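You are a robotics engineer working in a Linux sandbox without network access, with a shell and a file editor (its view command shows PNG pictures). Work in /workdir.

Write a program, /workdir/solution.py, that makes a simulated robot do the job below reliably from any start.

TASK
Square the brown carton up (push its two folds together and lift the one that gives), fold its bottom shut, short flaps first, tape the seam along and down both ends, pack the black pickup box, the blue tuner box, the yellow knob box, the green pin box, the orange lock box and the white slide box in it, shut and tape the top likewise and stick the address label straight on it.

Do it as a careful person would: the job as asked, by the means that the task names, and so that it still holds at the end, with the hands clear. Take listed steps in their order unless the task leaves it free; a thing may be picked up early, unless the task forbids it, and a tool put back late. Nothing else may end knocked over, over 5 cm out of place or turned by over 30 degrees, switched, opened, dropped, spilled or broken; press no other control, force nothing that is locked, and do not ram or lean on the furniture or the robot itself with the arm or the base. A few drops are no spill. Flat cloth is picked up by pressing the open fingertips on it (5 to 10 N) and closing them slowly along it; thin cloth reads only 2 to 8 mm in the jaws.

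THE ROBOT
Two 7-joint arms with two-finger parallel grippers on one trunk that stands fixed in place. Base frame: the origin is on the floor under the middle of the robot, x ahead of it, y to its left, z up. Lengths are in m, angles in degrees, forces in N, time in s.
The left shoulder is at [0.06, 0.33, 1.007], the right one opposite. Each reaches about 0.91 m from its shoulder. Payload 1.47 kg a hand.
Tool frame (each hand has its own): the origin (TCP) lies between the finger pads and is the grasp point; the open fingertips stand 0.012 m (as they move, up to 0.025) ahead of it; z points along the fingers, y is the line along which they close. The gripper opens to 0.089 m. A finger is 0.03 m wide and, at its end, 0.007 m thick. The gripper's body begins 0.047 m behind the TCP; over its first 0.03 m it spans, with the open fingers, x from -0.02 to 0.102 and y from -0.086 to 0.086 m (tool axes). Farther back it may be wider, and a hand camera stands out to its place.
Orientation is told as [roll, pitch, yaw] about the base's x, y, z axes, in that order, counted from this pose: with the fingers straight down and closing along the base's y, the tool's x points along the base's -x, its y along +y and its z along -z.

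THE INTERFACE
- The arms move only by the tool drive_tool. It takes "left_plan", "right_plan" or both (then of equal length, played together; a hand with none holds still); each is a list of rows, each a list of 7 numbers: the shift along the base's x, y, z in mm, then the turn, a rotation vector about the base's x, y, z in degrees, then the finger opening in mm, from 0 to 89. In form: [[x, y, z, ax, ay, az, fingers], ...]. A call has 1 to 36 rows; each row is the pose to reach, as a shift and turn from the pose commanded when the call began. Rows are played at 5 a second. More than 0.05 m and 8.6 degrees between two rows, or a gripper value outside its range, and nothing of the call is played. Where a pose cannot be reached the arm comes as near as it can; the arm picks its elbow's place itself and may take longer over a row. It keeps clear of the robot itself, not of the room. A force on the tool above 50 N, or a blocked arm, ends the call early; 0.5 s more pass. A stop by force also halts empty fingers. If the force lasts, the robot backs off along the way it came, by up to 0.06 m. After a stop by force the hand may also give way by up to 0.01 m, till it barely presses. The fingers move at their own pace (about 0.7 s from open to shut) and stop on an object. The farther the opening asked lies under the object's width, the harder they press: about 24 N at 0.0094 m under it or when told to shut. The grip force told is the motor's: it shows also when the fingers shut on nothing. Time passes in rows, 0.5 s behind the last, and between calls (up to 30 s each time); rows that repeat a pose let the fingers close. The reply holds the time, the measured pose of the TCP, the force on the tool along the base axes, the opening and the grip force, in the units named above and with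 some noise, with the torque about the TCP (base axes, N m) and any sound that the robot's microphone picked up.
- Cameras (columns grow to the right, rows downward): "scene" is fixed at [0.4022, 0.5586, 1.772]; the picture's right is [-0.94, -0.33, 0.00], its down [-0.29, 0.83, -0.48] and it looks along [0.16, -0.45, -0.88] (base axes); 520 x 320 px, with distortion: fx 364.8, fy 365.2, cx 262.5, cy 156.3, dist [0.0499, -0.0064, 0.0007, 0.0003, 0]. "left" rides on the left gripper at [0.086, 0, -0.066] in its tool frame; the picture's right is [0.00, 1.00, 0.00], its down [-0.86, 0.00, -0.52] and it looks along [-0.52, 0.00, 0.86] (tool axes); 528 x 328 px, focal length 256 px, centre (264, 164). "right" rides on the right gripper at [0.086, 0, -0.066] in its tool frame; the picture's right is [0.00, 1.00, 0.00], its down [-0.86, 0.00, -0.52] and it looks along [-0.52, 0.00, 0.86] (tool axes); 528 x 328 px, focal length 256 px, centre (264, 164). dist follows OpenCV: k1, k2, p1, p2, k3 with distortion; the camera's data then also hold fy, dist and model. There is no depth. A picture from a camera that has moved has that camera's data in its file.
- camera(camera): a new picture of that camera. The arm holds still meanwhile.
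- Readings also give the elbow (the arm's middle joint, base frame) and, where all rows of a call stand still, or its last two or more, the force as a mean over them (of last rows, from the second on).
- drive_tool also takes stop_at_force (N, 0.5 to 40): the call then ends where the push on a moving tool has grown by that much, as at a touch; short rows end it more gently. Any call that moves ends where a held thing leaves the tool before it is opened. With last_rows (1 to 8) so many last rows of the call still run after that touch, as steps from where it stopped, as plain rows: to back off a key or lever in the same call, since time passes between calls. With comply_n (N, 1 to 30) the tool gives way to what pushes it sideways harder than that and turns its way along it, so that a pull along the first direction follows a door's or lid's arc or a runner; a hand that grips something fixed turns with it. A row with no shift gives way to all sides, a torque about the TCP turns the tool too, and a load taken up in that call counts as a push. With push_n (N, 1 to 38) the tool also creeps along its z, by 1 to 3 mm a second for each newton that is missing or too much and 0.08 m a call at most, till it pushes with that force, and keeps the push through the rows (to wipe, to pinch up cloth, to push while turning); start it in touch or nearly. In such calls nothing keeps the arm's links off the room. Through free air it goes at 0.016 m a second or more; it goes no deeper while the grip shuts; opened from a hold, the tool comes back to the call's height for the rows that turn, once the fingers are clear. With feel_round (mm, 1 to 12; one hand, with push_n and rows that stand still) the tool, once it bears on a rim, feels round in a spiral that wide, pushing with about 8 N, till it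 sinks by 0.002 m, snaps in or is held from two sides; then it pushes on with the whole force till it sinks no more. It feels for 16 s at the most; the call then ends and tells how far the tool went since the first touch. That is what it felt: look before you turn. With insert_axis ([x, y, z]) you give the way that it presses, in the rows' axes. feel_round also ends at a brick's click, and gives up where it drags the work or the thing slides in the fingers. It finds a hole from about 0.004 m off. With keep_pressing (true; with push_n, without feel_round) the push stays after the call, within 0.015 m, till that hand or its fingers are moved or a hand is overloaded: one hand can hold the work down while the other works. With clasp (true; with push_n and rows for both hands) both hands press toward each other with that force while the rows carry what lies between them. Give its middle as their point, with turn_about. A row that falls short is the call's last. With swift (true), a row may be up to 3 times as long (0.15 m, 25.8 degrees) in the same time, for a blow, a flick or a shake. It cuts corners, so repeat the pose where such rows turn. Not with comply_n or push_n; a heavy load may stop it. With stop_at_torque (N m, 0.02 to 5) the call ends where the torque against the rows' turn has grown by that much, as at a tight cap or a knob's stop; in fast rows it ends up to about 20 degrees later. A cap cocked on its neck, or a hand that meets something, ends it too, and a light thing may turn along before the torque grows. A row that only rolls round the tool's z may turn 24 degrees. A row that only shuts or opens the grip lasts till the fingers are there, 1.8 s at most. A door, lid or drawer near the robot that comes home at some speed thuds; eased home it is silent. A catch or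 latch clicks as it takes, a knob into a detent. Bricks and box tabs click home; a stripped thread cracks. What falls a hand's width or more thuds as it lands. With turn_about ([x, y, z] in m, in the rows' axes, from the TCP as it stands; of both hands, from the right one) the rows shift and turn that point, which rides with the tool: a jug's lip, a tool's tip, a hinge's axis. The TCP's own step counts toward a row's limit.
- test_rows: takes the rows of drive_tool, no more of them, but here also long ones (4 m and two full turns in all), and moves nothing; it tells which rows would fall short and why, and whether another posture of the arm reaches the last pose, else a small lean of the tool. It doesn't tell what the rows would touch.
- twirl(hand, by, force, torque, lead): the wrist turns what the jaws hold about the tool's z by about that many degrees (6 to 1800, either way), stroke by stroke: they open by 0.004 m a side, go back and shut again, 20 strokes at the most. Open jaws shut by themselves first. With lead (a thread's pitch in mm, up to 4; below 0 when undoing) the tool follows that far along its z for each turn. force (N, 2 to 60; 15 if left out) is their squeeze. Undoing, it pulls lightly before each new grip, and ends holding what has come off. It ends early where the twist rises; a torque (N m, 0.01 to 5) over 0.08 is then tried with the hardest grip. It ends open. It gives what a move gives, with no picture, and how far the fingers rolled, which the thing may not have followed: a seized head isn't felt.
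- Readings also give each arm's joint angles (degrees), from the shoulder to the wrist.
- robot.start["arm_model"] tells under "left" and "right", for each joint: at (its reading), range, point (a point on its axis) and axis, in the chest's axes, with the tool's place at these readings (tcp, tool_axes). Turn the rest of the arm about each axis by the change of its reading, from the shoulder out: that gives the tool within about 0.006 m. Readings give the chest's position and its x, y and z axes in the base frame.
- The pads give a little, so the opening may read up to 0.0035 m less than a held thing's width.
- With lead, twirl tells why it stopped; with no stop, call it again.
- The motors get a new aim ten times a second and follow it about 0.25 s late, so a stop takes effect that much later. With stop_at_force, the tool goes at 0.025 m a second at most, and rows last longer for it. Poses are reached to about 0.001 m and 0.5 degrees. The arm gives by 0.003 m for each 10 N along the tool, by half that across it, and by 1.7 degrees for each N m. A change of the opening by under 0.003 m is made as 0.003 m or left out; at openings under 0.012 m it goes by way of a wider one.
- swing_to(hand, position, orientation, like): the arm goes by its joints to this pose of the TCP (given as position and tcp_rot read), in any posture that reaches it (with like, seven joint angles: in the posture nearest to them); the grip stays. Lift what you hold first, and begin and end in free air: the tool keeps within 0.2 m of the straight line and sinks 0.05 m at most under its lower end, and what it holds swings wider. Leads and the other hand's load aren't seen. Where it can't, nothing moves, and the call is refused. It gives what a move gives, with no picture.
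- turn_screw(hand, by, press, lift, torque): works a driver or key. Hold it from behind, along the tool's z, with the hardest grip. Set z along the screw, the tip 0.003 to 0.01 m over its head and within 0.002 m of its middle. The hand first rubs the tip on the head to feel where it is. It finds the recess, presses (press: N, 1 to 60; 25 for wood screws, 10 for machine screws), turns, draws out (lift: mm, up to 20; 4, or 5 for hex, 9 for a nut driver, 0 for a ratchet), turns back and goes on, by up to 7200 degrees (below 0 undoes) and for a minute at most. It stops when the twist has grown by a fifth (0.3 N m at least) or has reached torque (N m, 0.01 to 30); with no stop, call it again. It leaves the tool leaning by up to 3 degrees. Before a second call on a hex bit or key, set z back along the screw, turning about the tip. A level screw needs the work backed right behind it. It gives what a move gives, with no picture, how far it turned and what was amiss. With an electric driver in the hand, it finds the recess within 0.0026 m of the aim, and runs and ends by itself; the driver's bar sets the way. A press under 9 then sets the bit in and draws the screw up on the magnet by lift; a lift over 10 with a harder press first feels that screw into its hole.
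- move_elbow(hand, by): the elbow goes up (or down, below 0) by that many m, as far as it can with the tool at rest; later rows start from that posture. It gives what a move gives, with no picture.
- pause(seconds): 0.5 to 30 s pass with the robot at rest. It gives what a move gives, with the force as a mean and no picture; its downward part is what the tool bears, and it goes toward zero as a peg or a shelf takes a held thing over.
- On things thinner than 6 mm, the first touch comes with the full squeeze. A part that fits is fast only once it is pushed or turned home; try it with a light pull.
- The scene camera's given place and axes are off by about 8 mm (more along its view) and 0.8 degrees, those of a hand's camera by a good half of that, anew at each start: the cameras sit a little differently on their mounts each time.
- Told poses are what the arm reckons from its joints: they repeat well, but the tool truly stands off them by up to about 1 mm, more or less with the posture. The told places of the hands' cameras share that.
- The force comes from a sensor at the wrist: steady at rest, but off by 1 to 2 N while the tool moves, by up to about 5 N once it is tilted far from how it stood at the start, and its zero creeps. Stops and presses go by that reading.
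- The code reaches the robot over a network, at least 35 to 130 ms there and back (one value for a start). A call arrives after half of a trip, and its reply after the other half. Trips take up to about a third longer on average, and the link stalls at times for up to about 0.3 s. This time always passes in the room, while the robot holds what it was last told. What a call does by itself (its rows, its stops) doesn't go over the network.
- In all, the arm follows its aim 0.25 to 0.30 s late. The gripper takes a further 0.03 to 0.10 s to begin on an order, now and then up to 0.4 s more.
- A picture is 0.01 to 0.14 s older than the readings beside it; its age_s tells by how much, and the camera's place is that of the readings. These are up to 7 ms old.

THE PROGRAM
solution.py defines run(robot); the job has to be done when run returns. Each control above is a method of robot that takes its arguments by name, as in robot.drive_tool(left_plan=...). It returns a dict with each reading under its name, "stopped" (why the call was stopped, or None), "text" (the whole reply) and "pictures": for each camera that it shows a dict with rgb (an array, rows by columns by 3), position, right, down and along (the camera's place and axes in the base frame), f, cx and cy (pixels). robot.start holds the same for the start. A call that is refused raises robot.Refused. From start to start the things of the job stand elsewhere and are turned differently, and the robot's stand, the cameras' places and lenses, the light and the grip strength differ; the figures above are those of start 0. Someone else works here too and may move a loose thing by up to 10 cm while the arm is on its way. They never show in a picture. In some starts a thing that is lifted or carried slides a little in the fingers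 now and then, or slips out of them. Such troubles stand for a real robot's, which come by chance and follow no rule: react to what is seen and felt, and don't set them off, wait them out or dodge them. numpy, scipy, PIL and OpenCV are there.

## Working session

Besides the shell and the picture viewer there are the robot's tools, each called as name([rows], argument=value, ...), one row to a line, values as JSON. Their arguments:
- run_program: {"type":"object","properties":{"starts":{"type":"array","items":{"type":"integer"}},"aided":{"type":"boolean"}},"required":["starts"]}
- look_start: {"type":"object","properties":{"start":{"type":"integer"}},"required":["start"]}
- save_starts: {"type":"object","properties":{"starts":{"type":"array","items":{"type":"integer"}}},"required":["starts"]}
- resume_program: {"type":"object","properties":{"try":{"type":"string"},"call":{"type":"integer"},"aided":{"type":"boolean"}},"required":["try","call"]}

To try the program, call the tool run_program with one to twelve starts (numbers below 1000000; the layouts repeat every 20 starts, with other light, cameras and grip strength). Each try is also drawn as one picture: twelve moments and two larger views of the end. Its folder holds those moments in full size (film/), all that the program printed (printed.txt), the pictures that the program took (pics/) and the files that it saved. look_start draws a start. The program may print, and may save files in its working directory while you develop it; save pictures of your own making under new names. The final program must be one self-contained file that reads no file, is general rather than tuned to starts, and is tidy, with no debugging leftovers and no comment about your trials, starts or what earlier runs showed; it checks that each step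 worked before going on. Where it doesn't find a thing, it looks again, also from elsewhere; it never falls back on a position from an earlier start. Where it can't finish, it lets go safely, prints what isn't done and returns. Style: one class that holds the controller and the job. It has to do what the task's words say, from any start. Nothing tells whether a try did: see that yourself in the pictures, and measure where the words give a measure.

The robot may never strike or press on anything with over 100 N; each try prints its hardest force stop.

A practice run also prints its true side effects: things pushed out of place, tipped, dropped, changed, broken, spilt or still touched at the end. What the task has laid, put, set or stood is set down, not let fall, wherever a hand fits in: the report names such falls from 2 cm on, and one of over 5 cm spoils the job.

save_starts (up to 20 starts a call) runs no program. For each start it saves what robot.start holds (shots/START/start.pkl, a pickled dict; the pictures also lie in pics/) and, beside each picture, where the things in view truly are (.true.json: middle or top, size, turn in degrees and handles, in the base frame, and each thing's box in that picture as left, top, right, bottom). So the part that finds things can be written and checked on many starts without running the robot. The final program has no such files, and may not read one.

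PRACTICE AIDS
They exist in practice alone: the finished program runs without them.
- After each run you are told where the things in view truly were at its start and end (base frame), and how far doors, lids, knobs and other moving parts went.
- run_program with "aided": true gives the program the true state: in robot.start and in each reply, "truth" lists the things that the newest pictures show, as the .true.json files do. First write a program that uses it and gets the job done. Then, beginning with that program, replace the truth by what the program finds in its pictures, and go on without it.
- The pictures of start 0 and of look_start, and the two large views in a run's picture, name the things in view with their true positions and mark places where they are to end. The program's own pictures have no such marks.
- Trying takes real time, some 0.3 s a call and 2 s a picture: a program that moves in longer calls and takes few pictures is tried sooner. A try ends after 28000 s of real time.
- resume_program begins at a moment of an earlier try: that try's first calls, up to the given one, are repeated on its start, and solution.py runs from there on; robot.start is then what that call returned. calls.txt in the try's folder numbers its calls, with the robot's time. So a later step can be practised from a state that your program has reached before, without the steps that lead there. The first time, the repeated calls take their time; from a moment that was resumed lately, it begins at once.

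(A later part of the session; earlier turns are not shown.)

```bash
cd /workdir && ls && wc -l core.py eyes.py job.py dev.py && cat core.py
```

```text
__pycache__
aik.py
base.py
core.py
dev.py
dry.py
drypack.py
exp_square.py
eyes.py
fake.py
geo.py
job.py
kin.py
mont.py
pics
runs
shots
solution.py
start0
steps.py
tr.py
v
  484 core.py
   74 eyes.py
  510 job.py
   93 dev.py
 1161 total
import functools
import math
import re

import cv2
import numpy as np
from scipy.spatial.transform import Rotation

X, Y, Z = np.eye(3)
HANDS = ('left', 'right')
SIDE = {'left': -1, 'right': 1}
TABLE = 0.85

# ---------------------------------------------------------------- geometry

def vec(*parts):
    return np.array(parts, float)


def unit(v):
    return v / np.linalg.norm(v, axis=-1, keepdims=True)


def sind(angle):
    return np.sin(np.radians(angle))


def cosd(angle):
    return np.cos(np.radians(angle))


def level(heading):
    """Level unit vector of that heading."""
    return vec(cosd(heading), sind(heading), 0)


def heading_of(v):
    return math.degrees(math.atan2(v[1], v[0]))


def wrap(angle, period=360):
    return (angle + period / 2) % period - period / 2


def at_height(point, z):
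    return vec(point[0], point[1], z)


def turn(axis, angle):
    return Rotation.from_rotvec(unit(axis) * math.radians(angle)).as_matrix()


def turn_between(a, b):
    """Rotation vector, in degrees, that takes the axes a to the axes b."""
    return np.degrees(Rotation.from_matrix(b @ a.T).as_rotvec())


def frame(z, x):
    """Tool axes with the fingers along z and the camera as far toward x as that allows."""
    z = unit(z)
    x = unit(x - (x @ z) * z)
    return np.column_stack([x, np.cross(z, x), z])


DOWN = frame(-Z, -X)

# A pose is (TCP, tool axes, opening in mm).

def shifted(pose, by):
    return pose[0] + by, pose[1], pose[2]


def opened(pose, opening):
    return pose[0], pose[1], opening


def backed(pose, by):
    return shifted(pose, -by * pose[1][:, 2])


def carried(pose, pivot, rotation, to):
    """The pose after what it holds has turned about pivot, and pivot has gone to another place."""
    return to + rotation @ (pose[0] - pivot), rotation @ pose[1], pose[2]


def between(a, b, share):
    rotation = Rotation.from_rotvec(np.radians(turn_between(a[1], b[1])) * share).as_matrix()
    return a[0] + (b[0] - a[0]) * share, rotation @ a[1], a[2] + (b[2] - a[2]) * share


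def subdivide(paths, step, angle):
    """Equally long lists of poses, filled in so that no hand goes or turns more than that at once."""
    rows = {hand: [] for hand in paths}
    for k in range(len(next(iter(paths.values()))) - 1):
        count = max(math.ceil(max(np.linalg.norm(p[k + 1][0] - p[k][0]) / step,
                                  np.linalg.norm(turn_between(p[k][1], p[k + 1][1])) / angle, 1) - 1e-6)
                    for p in paths.values())
        for hand, p in paths.items():
            rows[hand] += [between(p[k], p[k + 1], i / count) for i in range(1, count + 1)]
    return rows


def tip_lead(opening):
    """How far the fingertips stand ahead of the TCP."""
    return math.sqrt(0.055 ** 2 - (opening / 2000 - 0.009) ** 2) - 0.030


def view_pose(target, distance, azimuth, elevation, roll=0):
    """The pose from which a hand's camera looks down on the target, and sees it clear of the shut fingers."""
    along = cosd(elevation) * level(azimuth) - sind(elevation) * Z
    right = turn(along, roll) @ level(azimuth - 90)
    axes = turn(right, -8) @ np.column_stack([right, np.cross(along, right), along]) @ CAMERA_AXES.T
    return target - distance * along - axes @ CAMERA_AT, axes, 0


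def touching(axes, point, normal, opening=0):
    """Pose whose fingertips, centred over the point, just touch the plane there."""
    n = axes.T @ normal
    rim = 0.015 * abs(n[0]) + (0.007 + opening / 2000) * abs(n[1])
    return point + normal * rim - axes[:, 2] * tip_lead(opening), axes, opening


# ---------------------------------------------------------------- the arms

SHOULDER = {'left': vec(0.06, 0.33, 1.007), 'right': vec(0.06, -0.33, 1.007)}
UPPER_ARM, FOREARM, WRIST_TO_TCP = vec(0.0525, 0, 0.293), vec(-0.0775, 0, 0.3425), vec(-0.076, 0, 0.247)
JOINT_LOW, JOINT_HIGH = vec(-175, -116, -175, -3, -175, -95, -175), vec(175, 118, 175, 181, 175, 178, 175)
FLANGE = np.diag([-1.0, -1.0, 1.0])
CAMERA_AT = vec(0.086, 0, -0.066)
CAMERA_AXES = np.array([[0, 1, 0], [-0.8563, 0, -0.5165], [-0.5165, 0, 0.8563]]).T

# Balls (x, y, z, radius) that fill the links and the gripper, each in its own axes.
LINK_BALLS = {
    2: [(0, 0, 0, .07), (0, 0, .08, .055), (0, 0, .15, .052), (.02, 0, .22, .052)],
    3: [(0, .04, 0, .056), (0, -.04, 0, .056), (-.05, 0, .07, .055), (-.0775, 0, .14, .048),
        (-.0775, 0, .21, .046), (-.0775, 0, .28, .046)],
    5: [(0, .03, 0, .05), (0, -.03, 0, .05), (-.076, 0, 0, .046), (-.076, 0, .05, .045), (-.076, 0, .1, .042)],
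}
BODY_BALLS = [(0, 0, -.115, .04), (0, .026, -.075, .028), (0, -.026, -.075, .028), (-.035, 0, -.1, .023),
              (-.047, 0, -.085, .012),
              (.092, 0, -.083, .024), (.075, 0, -.115, .014), (.055, 0, -.14, .014)]


def spin(axis, angles):
    """Rotation matrices about the base's y (1) or z (2), one for each angle in radians."""
    i, j = ((2, 0), (0, 1))[axis - 1]
    m = np.zeros(np.shape(angles) + (3, 3))
    m[..., axis, axis] = 1
    m[..., i, i] = m[..., j, j] = np.cos(angles)
    m[..., j, i] = np.sin(angles)
    m[..., i, j] = -m[..., j, i]
    return m


def joint_signs(hand):
    return np.array([SIDE[hand], 1] * 3 + [SIDE[hand]])


def chain(hand, q):
    """For postures q (n x 7): each joint's place and the axes of the link after it, the TCP and the tool's axes."""
    angles = np.radians(q * joint_signs(hand))
    axes, links = np.eye(3), []
    for k in range(7):
        axes = axes @ spin(2 - k % 2, angles[:, k])
        links.append(axes)
    shoulder = np.tile(SHOULDER[hand], (len(q), 1))
    elbow = shoulder + links[2] @ UPPER_ARM
    wrist = elbow + links[3] @ FOREARM
    tcp = wrist + links[5] @ WRIST_TO_TCP
    return [shoulder] * 3 + [elbow, wrist, wrist, tcp], links, tcp, links[6] @ FLANGE


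def postures(hand, pose, step=6):
    """All postures that reach the pose, in steps of the last joint."""
    last = np.radians(np.arange(-168, 169, step)).repeat(2)
    branch = np.tile([1, -1], len(last) // 2)
    hand_axes = pose[1] @ FLANGE @ spin(2, -last)
    to_wrist = pose[0] - hand_axes @ WRIST_TO_TCP - SHOULDER[hand]
    upper, fore = np.linalg.norm(UPPER_ARM), np.linalg.norm(FOREARM)
    bend = ((to_wrist ** 2).sum(1) - upper ** 2 - fore ** 2) / (2 * upper * fore)
    elbow = math.atan2(*UPPER_ARM[::2]) - math.atan2(*FOREARM[::2]) + np.arccos(np.clip(bend, -1, 1))
    line, fore_axis = unit(UPPER_ARM + spin(1, elbow) @ FOREARM), spin(1, elbow)[:, :, 2]
    aim, pitch_axis = unit(to_wrist), hand_axes[:, :, 1]
    across = aim - (aim * pitch_axis).sum(1, keepdims=True) * pitch_axis
    share = (line * fore_axis).sum(1) / np.linalg.norm(across, axis=1)
    forearm = (share[:, None] * unit(across)
               + (branch * np.sqrt(np.clip(1 - share ** 2, 0, 1)))[:, None] * np.cross(pitch_axis, unit(across)))

    def triad(a, b):
        c = unit(np.cross(a, b) + 1e-12)
        return np.stack([a, c, np.cross(a, c)], -1)

    arm = triad(aim, forearm) @ triad(line, fore_axis).transpose(0, 2, 1)
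    rest = (arm @ spin(1, elbow)).transpose(0, 2, 1) @ hand_axes
    q = np.degrees(np.stack([np.arctan2(arm[:, 1, 2], arm[:, 0, 2]), np.arccos(np.clip(arm[:, 2, 2], -1, 1)),
                             np.arctan2(arm[:, 2, 1], -arm[:, 2, 0]), elbow, np.arctan2(-rest[:, 0, 1], rest[:, 1, 1]),
                             np.arctan2(-rest[:, 2, 0], rest[:, 2, 2]), last], 1))[(abs(bend) < 1) & (abs(share) < 1)]
    q = np.vstack([q, wrap(q * [1, -1, 1, 1, 1, 1, 1] + [180, 0, 180, 0, 0, 0, 0])]) * joint_signs(hand)
    return q[(joint_room(q) > 5) & (abs(q[:, [0, 2]]).max(1) < 135)]


def joint_room(q):
    return np.minimum(q - JOINT_LOW, JOINT_HIGH - q).min(-1)


def follow(hand, q, poses):
    """The postures (poses x n x 7) that the robot's least-motion rule runs through, and how far each run falls short."""
    run, short = [q], np.zeros(len(q))
    for target, axes, _ in poses:
        for _ in range(3):
            places, links, tcp, tool = chain(hand, q)
            pivots = np.stack([links[k][:, :, 2 - k % 2] for k in range(7)], 1) * joint_signs(hand)[:, None]
            jacobian = np.concatenate([np.cross(pivots, tcp[:, None] - np.stack(places, 1)), 0.2 * pivots], 2)
            error = np.hstack([target - tcp, 0.1 * np.cross(tool, axes, axis=-2).sum(2)])
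            gram = jacobian.transpose(0, 2, 1) @ jacobian + 2e-5 * np.eye(6)
            change = np.degrees(jacobian @ np.linalg.solve(gram, error[:, :, None]))[:, :, 0]
            q = q + np.clip(change, -25, 25)
        short = np.maximum(short, np.linalg.norm(error, axis=1))
        run.append(q)
    return np.array(run), short


def balls(hand, q, opening, load=()):
    """Balls (n x m x 4) that fill the arm, the gripper, what it holds and, as the last two, the fingertips."""
    places, links, tcp, tool = chain(hand, q)
    half, tip = opening / 2000, tip_lead(opening)
    fingers = [(0, side * (half + out), tip - back, radius)
               for out, back, radius in ((.025, .06, .022), (.006, .033, .015), (.001, .011, .011)) for side in (1, -1)]
    parts = [(places[k], links[k], LINK_BALLS[k]) for k in LINK_BALLS] + [(tcp, tool, BODY_BALLS + list(load) + fingers)]
    centres = [origin[:, None] + np.array(part)[:, :3] @ axes.transpose(0, 2, 1) for origin, axes, part in parts]
    radii = np.array([ball[3] for _, _, part in parts for ball in part])
    return np.concatenate([np.concatenate(centres, 1), np.broadcast_to(radii[:, None], (len(q), len(radii), 1))], 2)


def ball_gap(a, b):
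    apart = np.linalg.norm(a[..., :, None, :3] - b[..., None, :, :3], axis=-1)
    return (apart - a[..., :, None, 3] - b[..., None, :, 3]).min((-1, -2))


def block_gap(some_balls, block):
    """Least room between the balls and a block, given as centre, heading and half sizes."""
    centre, heading, half = block
    out = abs((some_balls[..., :3] - centre) @ turn(Z, heading)) - half
    distance = np.linalg.norm(np.maximum(out, 0), axis=-1) + np.minimum(out.max(-1), 0)
    return (distance - some_balls[..., 3]).min(-1)


def shortfall(room, wanted):
    """Cost that is 0 with the wanted room, 1 with half of it and 4 with none."""
    return 4 * np.clip(1 - room / wanted, 0, None) ** 2


def strain(hand, q):
    """How awkward the postures are: near a joint's end, stretched out, or with the elbow in or down."""
    places = chain(hand, q)[0]
    aim, elbow = unit(places[4] - places[0]), places[3] - places[0]
    up = unit(Z - aim * aim[:, 2:])
    swivel = np.degrees(np.arctan2((elbow * np.cross(aim, up)).sum(1) * SIDE[hand], (elbow * up).sum(1)))
    return (2 * shortfall(joint_room(q) - 3, 24) + 2 * shortfall(q[:, 3] - 25, 24) + shortfall(165 - q[:, 3], 16)
            + ((swivel - 25) / 70) ** 2 + (q[:, 4] / 200) ** 2)


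class Core:
    """Motion layer."""

    def __init__(self, robot):
        self.robot = robot
        self.reply = robot.start if 'left_position' in robot.start else robot.pause(seconds=0.5)
        self.aim = {hand: self.measured(hand) for hand in HANDS}
        self.load = {hand: () for hand in HANDS}
        self.busy = set()
        self.random = np.random.default_rng(0)
        self.blocks = {}

    # ------------------------------------------------------------ readings

    def measured(self, hand):
        axes = Rotation.from_euler('xyz', self.reply[hand + '_tcp_rot'], degrees=True).as_matrix() @ DOWN
        return vec(*self.reply[hand + '_position']), axes, min(89.0, self.width(hand))

    def width(self, hand):
        return 1000 * self.reply[hand + '_grip_width']

    def force(self, hand):
        return vec(*self.reply[hand + '_ft_force'])

    def joints(self, hand):
        return vec(*self.reply[hand + '_joint angles'])

    def resync(self, hand):
        self.aim[hand] = opened(self.measured(hand), self.aim[hand][2])

    # ------------------------------------------------------------ straight moves

    def play(self, paths, step=0.04, angle=8.0, rest=0, loose=False, **options):
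        """Drives the hands through their poses together.

        Tells whether it ended early: by a stop that was asked for or, if loose, at the end of an arm's reach."""
        rows = subdivide({hand: [self.aim[hand]] + list(p) for hand, p in paths.items()}, step, angle)
        rows = {hand: r + r[-1:] * rest for hand, r in rows.items()}
        while len(next(iter(rows.values()))):
            self.reply = self.robot.drive_tool(**options, **{
                hand + '_plan': [[*map(float, (p - self.aim[hand][0]) * 1000),
                                  *map(float, turn_between(self.aim[hand][1], axes)), float(opening)]
                                 for p, axes, opening in r[:36]] for hand, r in rows.items()})
            why, text = self.reply['stopped'], self.reply['text']
            short = re.search(r'row (\d+): [^)]*short by ([\d.]+) m and ([\d.]+)', text)
            done = int(re.search(r'stopped in row (\d+)', text).group(1)) if why else int(short.group(1)) if short else 36
            for hand, r in rows.items():
                self.aim[hand] = r[:done][-1]
            if why or short:
                for hand in rows:
                    self.resync(hand)
                if why and 'left the tool' in why:
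                    print('   stop:', why, self.busy, [self.width(hand) for hand in HANDS])
                    if any(self.width(hand) < self.aim[hand][2] + 1 for hand in self.busy):
                        raise RuntimeError('a thing slipped out of the fingers')
                    rows = subdivide({hand: [self.aim[hand]] + r[done - 1:] for hand, r in rows.items()}, step, angle)
                    continue
                if (why and 'as much as was asked' in why) or (short and loose):
                    return True
                raise RuntimeError(f'a move ended early ({why or short.group(0)})')
            rows = {hand: r[36:] for hand, r in rows.items()}
        return False

    def go(self, hand, *poses, **options):
        return self.play({hand: poses}, **options)

    def shift(self, hand, by, **options):
        return self.go(hand, shifted(self.aim[hand], by), **options)

    def grip(self, hand, opening):
        self.aim[hand] = opened(self.aim[hand], opening)
        self.go(hand, self.aim[hand], rest=4)

    def wait(self, seconds):
        self.reply = self.robot.pause(seconds=seconds)

    # ------------------------------------------------------------ planning

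    def body(self, hand, q=None, opening=None):
        q = self.joints(hand)[None] if q is None else q
        return balls(hand, q, self.aim[hand][2] if opening is None else opening, self.load[hand])

    def room(self, shapes, touched=()):
        """Room that an arm's balls (poses x ... x 4) have to the shoulders and to the things on the table.

        touched tells for some things from which pose on they do not count."""
        columns = np.array([(*(SHOULDER[hand] - Z * down), 0.055) for hand in HANDS for down in (0, 0.1, 0.2)])
        room = np.minimum(ball_gap(shapes[..., 10:, :], columns) - 0.02, (shapes[..., 8:-2, 2] - shapes[..., 8:-2, 3]).min(-1) - TABLE)
        for name, block in self.blocks.items():
            count = 2 * touched[name] if name in touched else len(room)
            room[:count] = np.minimum(room[:count], block_gap(shapes[:count, ..., 4:, :], block))
        return room

    def rate(self, hand, path, touched, start=None):
        """The best few ways in which the arm can play the path, each as cost, first posture and balls on the way."""
        poses = [path[0]] + [between(a, b, share) for a, b in zip(path, path[1:]) for share in (0.5, 1)]
        q = postures(hand, poses[0]) if start is None else start[None]
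        if not len(q):
            return []
        q = q[np.argsort(strain(hand, q))[:50 if len(path) < 8 else 120:2]]
        run, short = follow(hand, q, poses[1:])
        shapes = np.array([self.body(hand, r, pose[2]) for r, pose in zip(run, poses)])
        cost = (strain(hand, run.reshape(-1, 7)).reshape(run.shape[:2]).max(0) + 2000 * np.clip(short - 0.001, 0, None)
                + 2 * shortfall(self.room(shapes, touched).min(0), 0.012)
                + abs(q - self.joints(hand)).max(1) / 600 + abs(q - self.home(hand))[:, :3].max(1) / 300)
        return [(cost[k], q[k], shapes[:, k]) for k in np.argsort(cost)[:6:2]]

    def choose(self, path, options, **touched):
        """Cost, option and first posture for each hand in options, such that path(hand, option) suits the arms best.

        Earlier options are preferred. A hand without options stays where it is or, if it is free, goes home."""
        found = {}
        for hand in HANDS:
            found[hand] = [] if hand in options else [(0, None, None, self.body(hand))]
            if hand not in options and hand not in self.busy:
                found[hand].append((0.1, None, self.home(hand), self.body(hand, self.home(hand)[None])))
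            for rank, option in enumerate(options.get(hand, ())):
                found[hand] += [(cost + rank / max(10, len(options[hand])), option, q, shapes)
                                for cost, q, shapes in self.rate(hand, path(hand, option), touched)]
            found[hand] = sorted(found[hand], key=lambda way: way[0])[:14]
        best = 1e6, None, None
        for left in found['left']:
            for right in found['right']:
                if left[0] + right[0] < best[0]:
                    gap = ball_gap(left[3], right[3]).min()
                    cost = left[0] + right[0] + 2 * shortfall(gap, 0.03) + 0.2 * shortfall(gap, 0.08)
                    if cost < best[0]:
                        ways = {'left': left, 'right': right}
                        best = (cost, {hand: ways[hand][1] for hand in options},
                                {hand: way[2] for hand, way in ways.items() if way[2] is not None})
                        self.note = f'L {left[0]:.1f} R {right[0]:.1f} gap {1000 * gap:.0f}'
        return best

    def enter(self, path, options, **touched):
        """Chooses among the options and brings the hands to the first poses of their paths."""
        cost, chosen, starts = self.choose(path, options, **touched)
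        if cost > 40:
            raise RuntimeError('the arms cannot reach the work')
        self.travel(starts)
        self.play({hand: path(hand, option)[:1] for hand, option in chosen.items()}, rest=3)
        return chosen

    @staticmethod
    @functools.cache
    def home(hand):
        pose = vec(0.3, -0.5 * SIDE[hand], 1.2), turn(Z, -160 * SIDE[hand]) @ DOWN, 0
        q = postures(hand, pose)
        return q[strain(hand, q).argmin()]

    def raised(self, hand, q, by):
        """The posture nearest to q with the tool moved up and toward the shoulder."""
        _, _, tcp, tool = chain(hand, q[None])
        shift = by * (Z + 0.4 * unit(at_height(SHOULDER[hand] - tcp[0], 0)))
        return follow(hand, q[None], [(tcp[0] + shift * k / 4, tool[0], 0) for k in range(1, 5)])[0][-1, 0]

    def route(self, hand, a, b, other, detour):
        """The postures of a way from a to b past the other arm's balls, and how much room it lacks."""
        up_a, up_b, home = self.raised(hand, a, 0.12), self.raised(hand, b, 0.12), self.home(hand)
        ways = [] if detour else [[a, b], [a, up_a, b], [a, up_b, b], [a, up_a, up_b, b], [a, up_a, home, up_b, b]]
        for _ in range(60):
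            via = (up_a + up_b) / 2 + self.random.normal(0, 25, 7)
            ways.append([a, up_a, via, up_b, b] if len(ways) % 2 else [a, (a + up_a) / 2, via, b])
        best = None
        for stops in ways:
            legs = [np.linspace(p, q, 4 * math.ceil(abs(q - p).max() / 36 + 1e-6) + 1)[1:] for p, q in zip(stops, stops[1:])]
            way = np.vstack([a] + legs)
            shapes = self.body(hand, way)
            things = self.room(shapes)
            lack = float(joint_room(way[1:]).min() < 3)
            from_ends = np.linalg.norm(shapes[:, -1, :3] - shapes[[0, -1], None, -1, :3], axis=-1)
            for room, wanted in ((things, 0.03), (ball_gap(shapes, other), 0.05)):
                needed = np.minimum((room[[0, -1], None] - 0.003 + 0.15 * from_ends).min(0), wanted)
                lack += max(0, (needed - room).max())
            if best is None or lack < best[1] - 0.002:
                best = way[4::4], lack
            if lack < 0.002:
                break
        return best

    def ways_to(self, goals, detour):
        """The arms' ways to the postures, one arm after the other."""
        hands, best = list(goals), None
        moves = [[(hand, goals[hand]) for hand in order] for order in (hands, hands[::-1])[:len(hands)]]
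        for steps in moves + [[(order[-1][0], self.home(order[-1][0]))] + order for order in moves]:
            now, ways = {hand: self.joints(hand) for hand in HANDS}, []
            for hand, goal in steps:
                other = HANDS[hand == 'left']
                if abs(goal - now[hand]).max() > 1:
                    ways.append((hand, *self.route(hand, now[hand], goal, self.body(other, now[other][None]), detour)))
                now[hand] = goal
            lack = sum(way[2] for way in ways)
            if best is None or lack < best[0] - 0.002:
                best = lack, ways
            if lack < 0.004:
                break
        if best[0] > 0.004:
            print(f'   travel lacks {1000 * best[0]:.0f} mm')
        return [(hand, q) for hand, way, _ in best[1] for q in way]

    def travel(self, goals):
        """Takes the arms through free air to the postures."""
        for attempt in range(5):
            try:
                for hand, q in self.ways_to(goals, attempt > 0):
                    self.swing(hand, q)
                return
            except self.robot.Refused as refusal:
                print('   refused', hand, q.round(), refusal)
        raise RuntimeError('the arms found no way to the work')

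    def swing(self, hand, q):
        _, _, tcp, tool = chain(hand, q[None])
        angles = Rotation.from_matrix(tool[0] @ DOWN).as_euler('xyz', degrees=True)
        self.reply = self.robot.swing_to(hand=hand, position=tcp[0].tolist(), orientation=angles.tolist(), like=q.tolist())
        self.resync(hand)
        if self.reply['stopped']:
            raise RuntimeError(f"a swing ended early ({self.reply['stopped']})")
        if abs(self.joints(hand) - q).max() > 8:
            print('   posture asked', q.round(), 'got', self.joints(hand).round())

    def park(self, *hands):
        self.travel({hand: self.home(hand) for hand in hands})
```

```bash
cd /workdir && cat eyes.py && cat dev.py
```

```text
from core import *

# The carton: half sizes between the middles of its walls and outside, and heights from the middle of its walls.
HALF_LENGTH, HALF_WIDTH, CARD = 0.1072, 0.0717, 0.0035
OUTER = vec(0.109, 0.0735)
SHORT_HINGE, LONG_HINGE, FLAP, SHUT = 0.042, 0.046, 0.070, 0.0475
OPEN = LONG_HINGE + FLAP


def carton_panels(lying, taped, state):
    """The carton as slabs (centre, axes, half sizes): four walls, four loose flaps and the four at its other end.

    state holds x, y, heading, the angle between its walls and the loose flaps' angles: left, right, front, back.
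    The loose flaps are on top or, if it lies, toward the robot."""
    x, y, heading, shear, *flaps = state
    along, across = level(heading), level(heading + 90)
    back, out = (Z, -across) if lying else (across, Z)
    side = cosd(shear) * along + sind(shear) * back
    middle = vec(x, y, TABLE + (CARD + (HALF_WIDTH - CARD / 2) * sind(shear) if lying else SHUT if taped else OPEN))
    walls, loose, others = [], [], []
    for k, angle in enumerate(flaps):
        sign, short = k % 2 * 2 - 1, k < 2
        length, toward = (side, along) if short else (along, side)
        normal = sign * np.cross(length, out) * (1 if short else -1)
        reach, half = (HALF_LENGTH, HALF_WIDTH) if short else (HALF_WIDTH, HALF_LENGTH)
        centre, hinge = middle + sign * (reach - CARD / 2) * toward + CARD / 2 * normal, SHORT_HINGE if short else LONG_HINGE
        walls.append((centre, np.column_stack([length, out, normal]), (half - CARD / 2, hinge, CARD / 2)))
        for slabs, end, fold in ((loose, out, angle), (others, -out, 90 * taped)):
            flap = cosd(fold) * end - sind(fold) * normal
            slabs.append((centre + hinge * end + FLAP / 2 * flap, np.column_stack([length, flap, np.cross(length, flap)]),
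                          (half - CARD, FLAP / 2, CARD / 2)))
    return [np.array(part) for part in zip(*walls, *loose, *others)]


CORNERS = np.array([(x, y, z) for x in (-1, 1) for y in (-1, 1) for z in (-1, 1)])


def corners(centres, axes, halves):
    return centres[:, None] + (CORNERS * halves[:, None]) @ axes.transpose(0, 2, 1)


def bounding_block(points, heading):
    local = points.reshape(-1, 3) @ turn(Z, heading)
    return turn(Z, heading) @ (local.max(0) + local.min(0)) / 2, heading, np.ptp(local, axis=0) / 2


class Eyes(Core):

    def pictures(self, *cameras):
        arms = np.vstack([self.body(hand)[0] for hand in HANDS])
        return [dict(self.robot.camera(camera=camera)['pictures'][camera], camera=camera, arms=arms) for camera in cameras]

    def look(self, target, distance=0.36, hands=HANDS, other_way=0):
        """Pictures of the target from the hands' cameras and the scene's."""
        def path(hand, option):
            swing, elevation, roll = option
            return [view_pose(target, distance, heading_of(target - SHOULDER[hand]) + SIDE[hand] * swing, elevation, roll)]

        ways = [(25, 50), (0, 50), (25, 65), (-20, 55), (0, 65), (0, 80)]
        ways = ways[3 * other_way % 6:] + ways[:3 * other_way % 6]
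        self.enter(path, {hand: [(*way, roll) for way in ways for roll in (0, 90, -90, 180)] for hand in hands})
        return self.pictures(*hands, 'scene')

    def survey_pictures(self):
        """Pictures of the whole bench from five sides with each hand, which also show how the cameras sit."""
        pictures = []
        for azimuth, elevation, roll in ((0, 80, -60), (35, 62, 60), (0, 60, 0), (-60, 65, 0), (-35, 60, 100)):
            def path(hand, _):
                target = vec(0.56, 0.08 if hand == 'left' else -0.33, TABLE)
                return [view_pose(target, 0.48, -SIDE[hand] * azimuth, elevation, -SIDE[hand] * roll)]

            self.enter(path, {hand: [0] for hand in HANDS})
            pictures += self.pictures(*HANDS)
        return pictures + self.pictures('scene')
from core import *
class Dev:
    def shot(s,*cams):
        T={}
        for c in cams or ('scene',):
            r=s.robot.camera(camera=c); T.update({t['name']:t for t in r.get('truth',[])})
        s.truth=T; return T
    def tell(s,tag='',*cams):
        T=s.shot(*cams); c=T.get('brown carton',{}); short=lambda n:''.join(w[0] for w in n.split()[2:])
        print(f"<{tag}> carton {c.get('centre')} yaw {c.get('yaw')} tilt {c.get('tilt')} |",' '.join(f"{short(n)}={t['now']:.0f}" for n,t in T.items() if 'now' in t)); return T
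    def brief(s,tag='',hands=HANDS):
        r=s.reply
        print(f"[{tag}] t={r['clock']}",*[f"{h[0]}: p={r[h+'_position']} F={r[h+'_ft_force']} w={r[h+'_grip_width']}" for h in hands],*[l for l in r['text'].split('\n') if not l.startswith(('left_','right_','chest','clock')) and 'allow a turn' not in l])
    def explain(s,paths,start,touched=()):
        out=[]
        for h,p in paths.items():
            poses=[p[0]]+[between(a,b,k) for a,b in zip(p,p[1:]) for k in (.5,1)]
            run,short=follow(h,start[h][None],poses[1:]); run=run[:,0]
            shapes=np.array([s.body(h,r[None],p[2])[0] for r,p in zip(run,poses)])
            gaps={n:block_gap(shapes[:2*touched.get(n,99),4:],b) for n,b in s.blocks.items() if touched.get(n,99)}; gaps['table']=(shapes[:,8:-2,2]-shapes[:,8:-2,3]).min(-1)-TABLE
            column=np.array([(*(SHOULDER[o]-Z*d),0.055) for o in HANDS for d in (0,.1,.2)]); gaps['column']=ball_gap(shapes[:,10:],column)-0.02
            n=min(gaps,key=lambda n:gaps[n].min()); st=strain(h,run); k=st.argmax()
            out.append(f"{h[0]}: strain {st[k]:.1f}@{k/2}/{len(p)} q={run[k].round().astype(int).tolist()} short {1000*short[0]:.0f} {n} {1000*gaps[n].min():.0f}@{gaps[n].argmin()/2}")
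        return ' | '.join(out)
    loud=7; quiet=False
    def choose(s,path,options,**touched):
        import inspect
        r=Core.choose(s,path,options,**touched)
        who=[f.function for f in inspect.stack(0)[1:7] if f.function not in('enter','choose')][0]
        if inspect.stack(0)[1].function!='enter' and inspect.stack(0)[2].function!='enter': return r
        if not s.quiet or r[0]>s.loud: print(f"   {who}: {r[1] and [tuple(np.round(v,3).tolist()) if np.ndim(v) else v for v in r[1].values()]} cost {r[0]:.1f} {getattr(s,'note','')}")
        if r[0]>s.loud and r[2]: print('      ',s.explain({h:path(h,o) for h,o in r[1].items()},r[2],touched))
        return r
import json,glob
def layout(n):
    T={}
    for f in sorted(glob.glob(f'/workdir/shots/{n}/**/*.true.json',recursive=True)):
        d=json.load(open(f)); d=d if isinstance(d,list) else d.get('things',d)
        T.update({t['name']:t for t in d})
    return T

import pickle
from scipy.optimize import least_squares
from eyes import *
BOXNAMES={'black':'black pickup box','blue':'blue tuner box','yellow':'yellow knob box','green':'green pin box','orange':'orange lock box','white':'white slide box'}
class Aided:
    """Truth in place of vision; dumps pictures with truth."""
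    dump=0; known={}
    def pictures(s,*cams):
        arms=np.vstack([s.body(h)[0] for h in HANDS]); out=[]
        for c in cams:
            r=s.robot.camera(camera=c); out.append(dict(r['pictures'][c],camera=c,arms=arms,truth={t['name']:t for t in r.get('truth',[])}))
        return out
    def truth_of(s,P):
        T={}
        for p in P: T.update(p['truth'])
        s.known={**s.known,**T}; return T
    def keep(s,kind,P,**info):
        if getattr(s,'lastP',None) is not P:
            s.dump+=1; s.lastP=P; s.infos=[]
        s.infos.append(dict(kind=kind,**info))
        pickle.dump(dict(clock=s.reply['clock'],infos=s.infos,pictures=[{**{k:v for k,v in p.items() if k!='rgb'},'png':cv2.imencode('.png',p['rgb'])[1]} for p in P]),open(f'look{s.dump:03}.pkl','wb'))
    def find_label(s,P):
        s.truth_of(P); s.L=vec(*s.known['address label']['centre']); s.keep('label',P,true=s.L); return s.L
    def find_gun(s,P):
        s.truth_of(P); t=s.known['red tape gun']; b=vec(*t['centre']),t['yaw'],vec(.155,.06,.029)
        s.moved('gun',b); s.keep('gun',P,true=b,guess=s.blocks.get('gun')); return b
    def moved(s,n,b):
        o=s.blocks.get(n)
        if o is not None and (np.linalg.norm(o[0]-b[0])>.004 or abs(wrap(o[1]-b[1],180))>4): print(f"   {n} is off by {(1000*(b[0]-o[0])).round()} mm, {wrap(b[1]-o[1],180):.0f} deg at t={s.reply['clock']}")
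    def find_box(s,n,P):
        s.truth_of(P); t=s.known[BOXNAMES[n]]; b=vec(*t['centre']),t['yaw'],vec(*t['size'])/2
        if t['tilt']>3: print('   tilted',n,t['tilt'])
        s.moved(n,b); s.keep('box',P,name=n,true=b,guess=s.blocks.get(n)); return b
    def check_gun(s):
        P=s.pictures('right'); t=s.truth_of(P).get('red tape gun'); p,R,_=s.measured('right')
        print('   gun in hand: width',s.width('right'),t and (1000*R.T@(vec(*t['centre'])-p)).round()); s.keep('held gun',P,true=t,pose=s.measured('right'))
    def find_flat_carton(s,P):
        t=s.truth_of(P)['brown carton']; s.state=vec(*(vec(*t['centre'])+.07*level(t['yaw']))[:2],t['yaw'],2,0,0,0,0); return s.find_carton(P,'flat carton')
    def find_carton(s,P,kind='carton'):
        T=s.truth_of(P); swap=s.taped; end='top' if s.taped else 'bottom'; other='bottom' if s.taped else 'top'
        W=['left','right','back','front'] if swap else ['left','right','front','back']
        names=[f'brown carton {w} wall'.replace(' front wall','') for w in W]+[f'brown carton {w} {e} flap' for e in (end,other) for w in W]
        seen=[k for k,n in enumerate(names) if n in T]; st=s.state.copy()
        for k in range(4):
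            if names[4+k] in T: st[4+k]=T[names[4+k]]['now']
        for w,f in (('left',1),('right',1),('back',-1)):
            if f'brown carton {w} wall' in T:
                a=T[f'brown carton {w} wall']['now']; a=a if f>0 else 180-a; st[3]=180-a if swap else a
        def res(v): return (carton_panels(s.lying,s.taped,[*v,*st[3:]])[0][seen]-[T[names[k]]['centre'] for k in seen]).ravel()
        r=least_squares(res,st[:3],x_scale=[.01,.01,1]); st[:3]=r.x
        print(f"  carton t={s.reply['clock']:.0f} {st[:2].round(3)} {st[2:].round(1)} off {(1000*(st-s.state)[:2]).round()} {(st-s.state)[2]:.1f} resid {1000*abs(r.fun).max():.1f}")
        s.keep(kind,P,true=st,guess=s.state.copy(),lying=s.lying,taped=s.taped); return st
```

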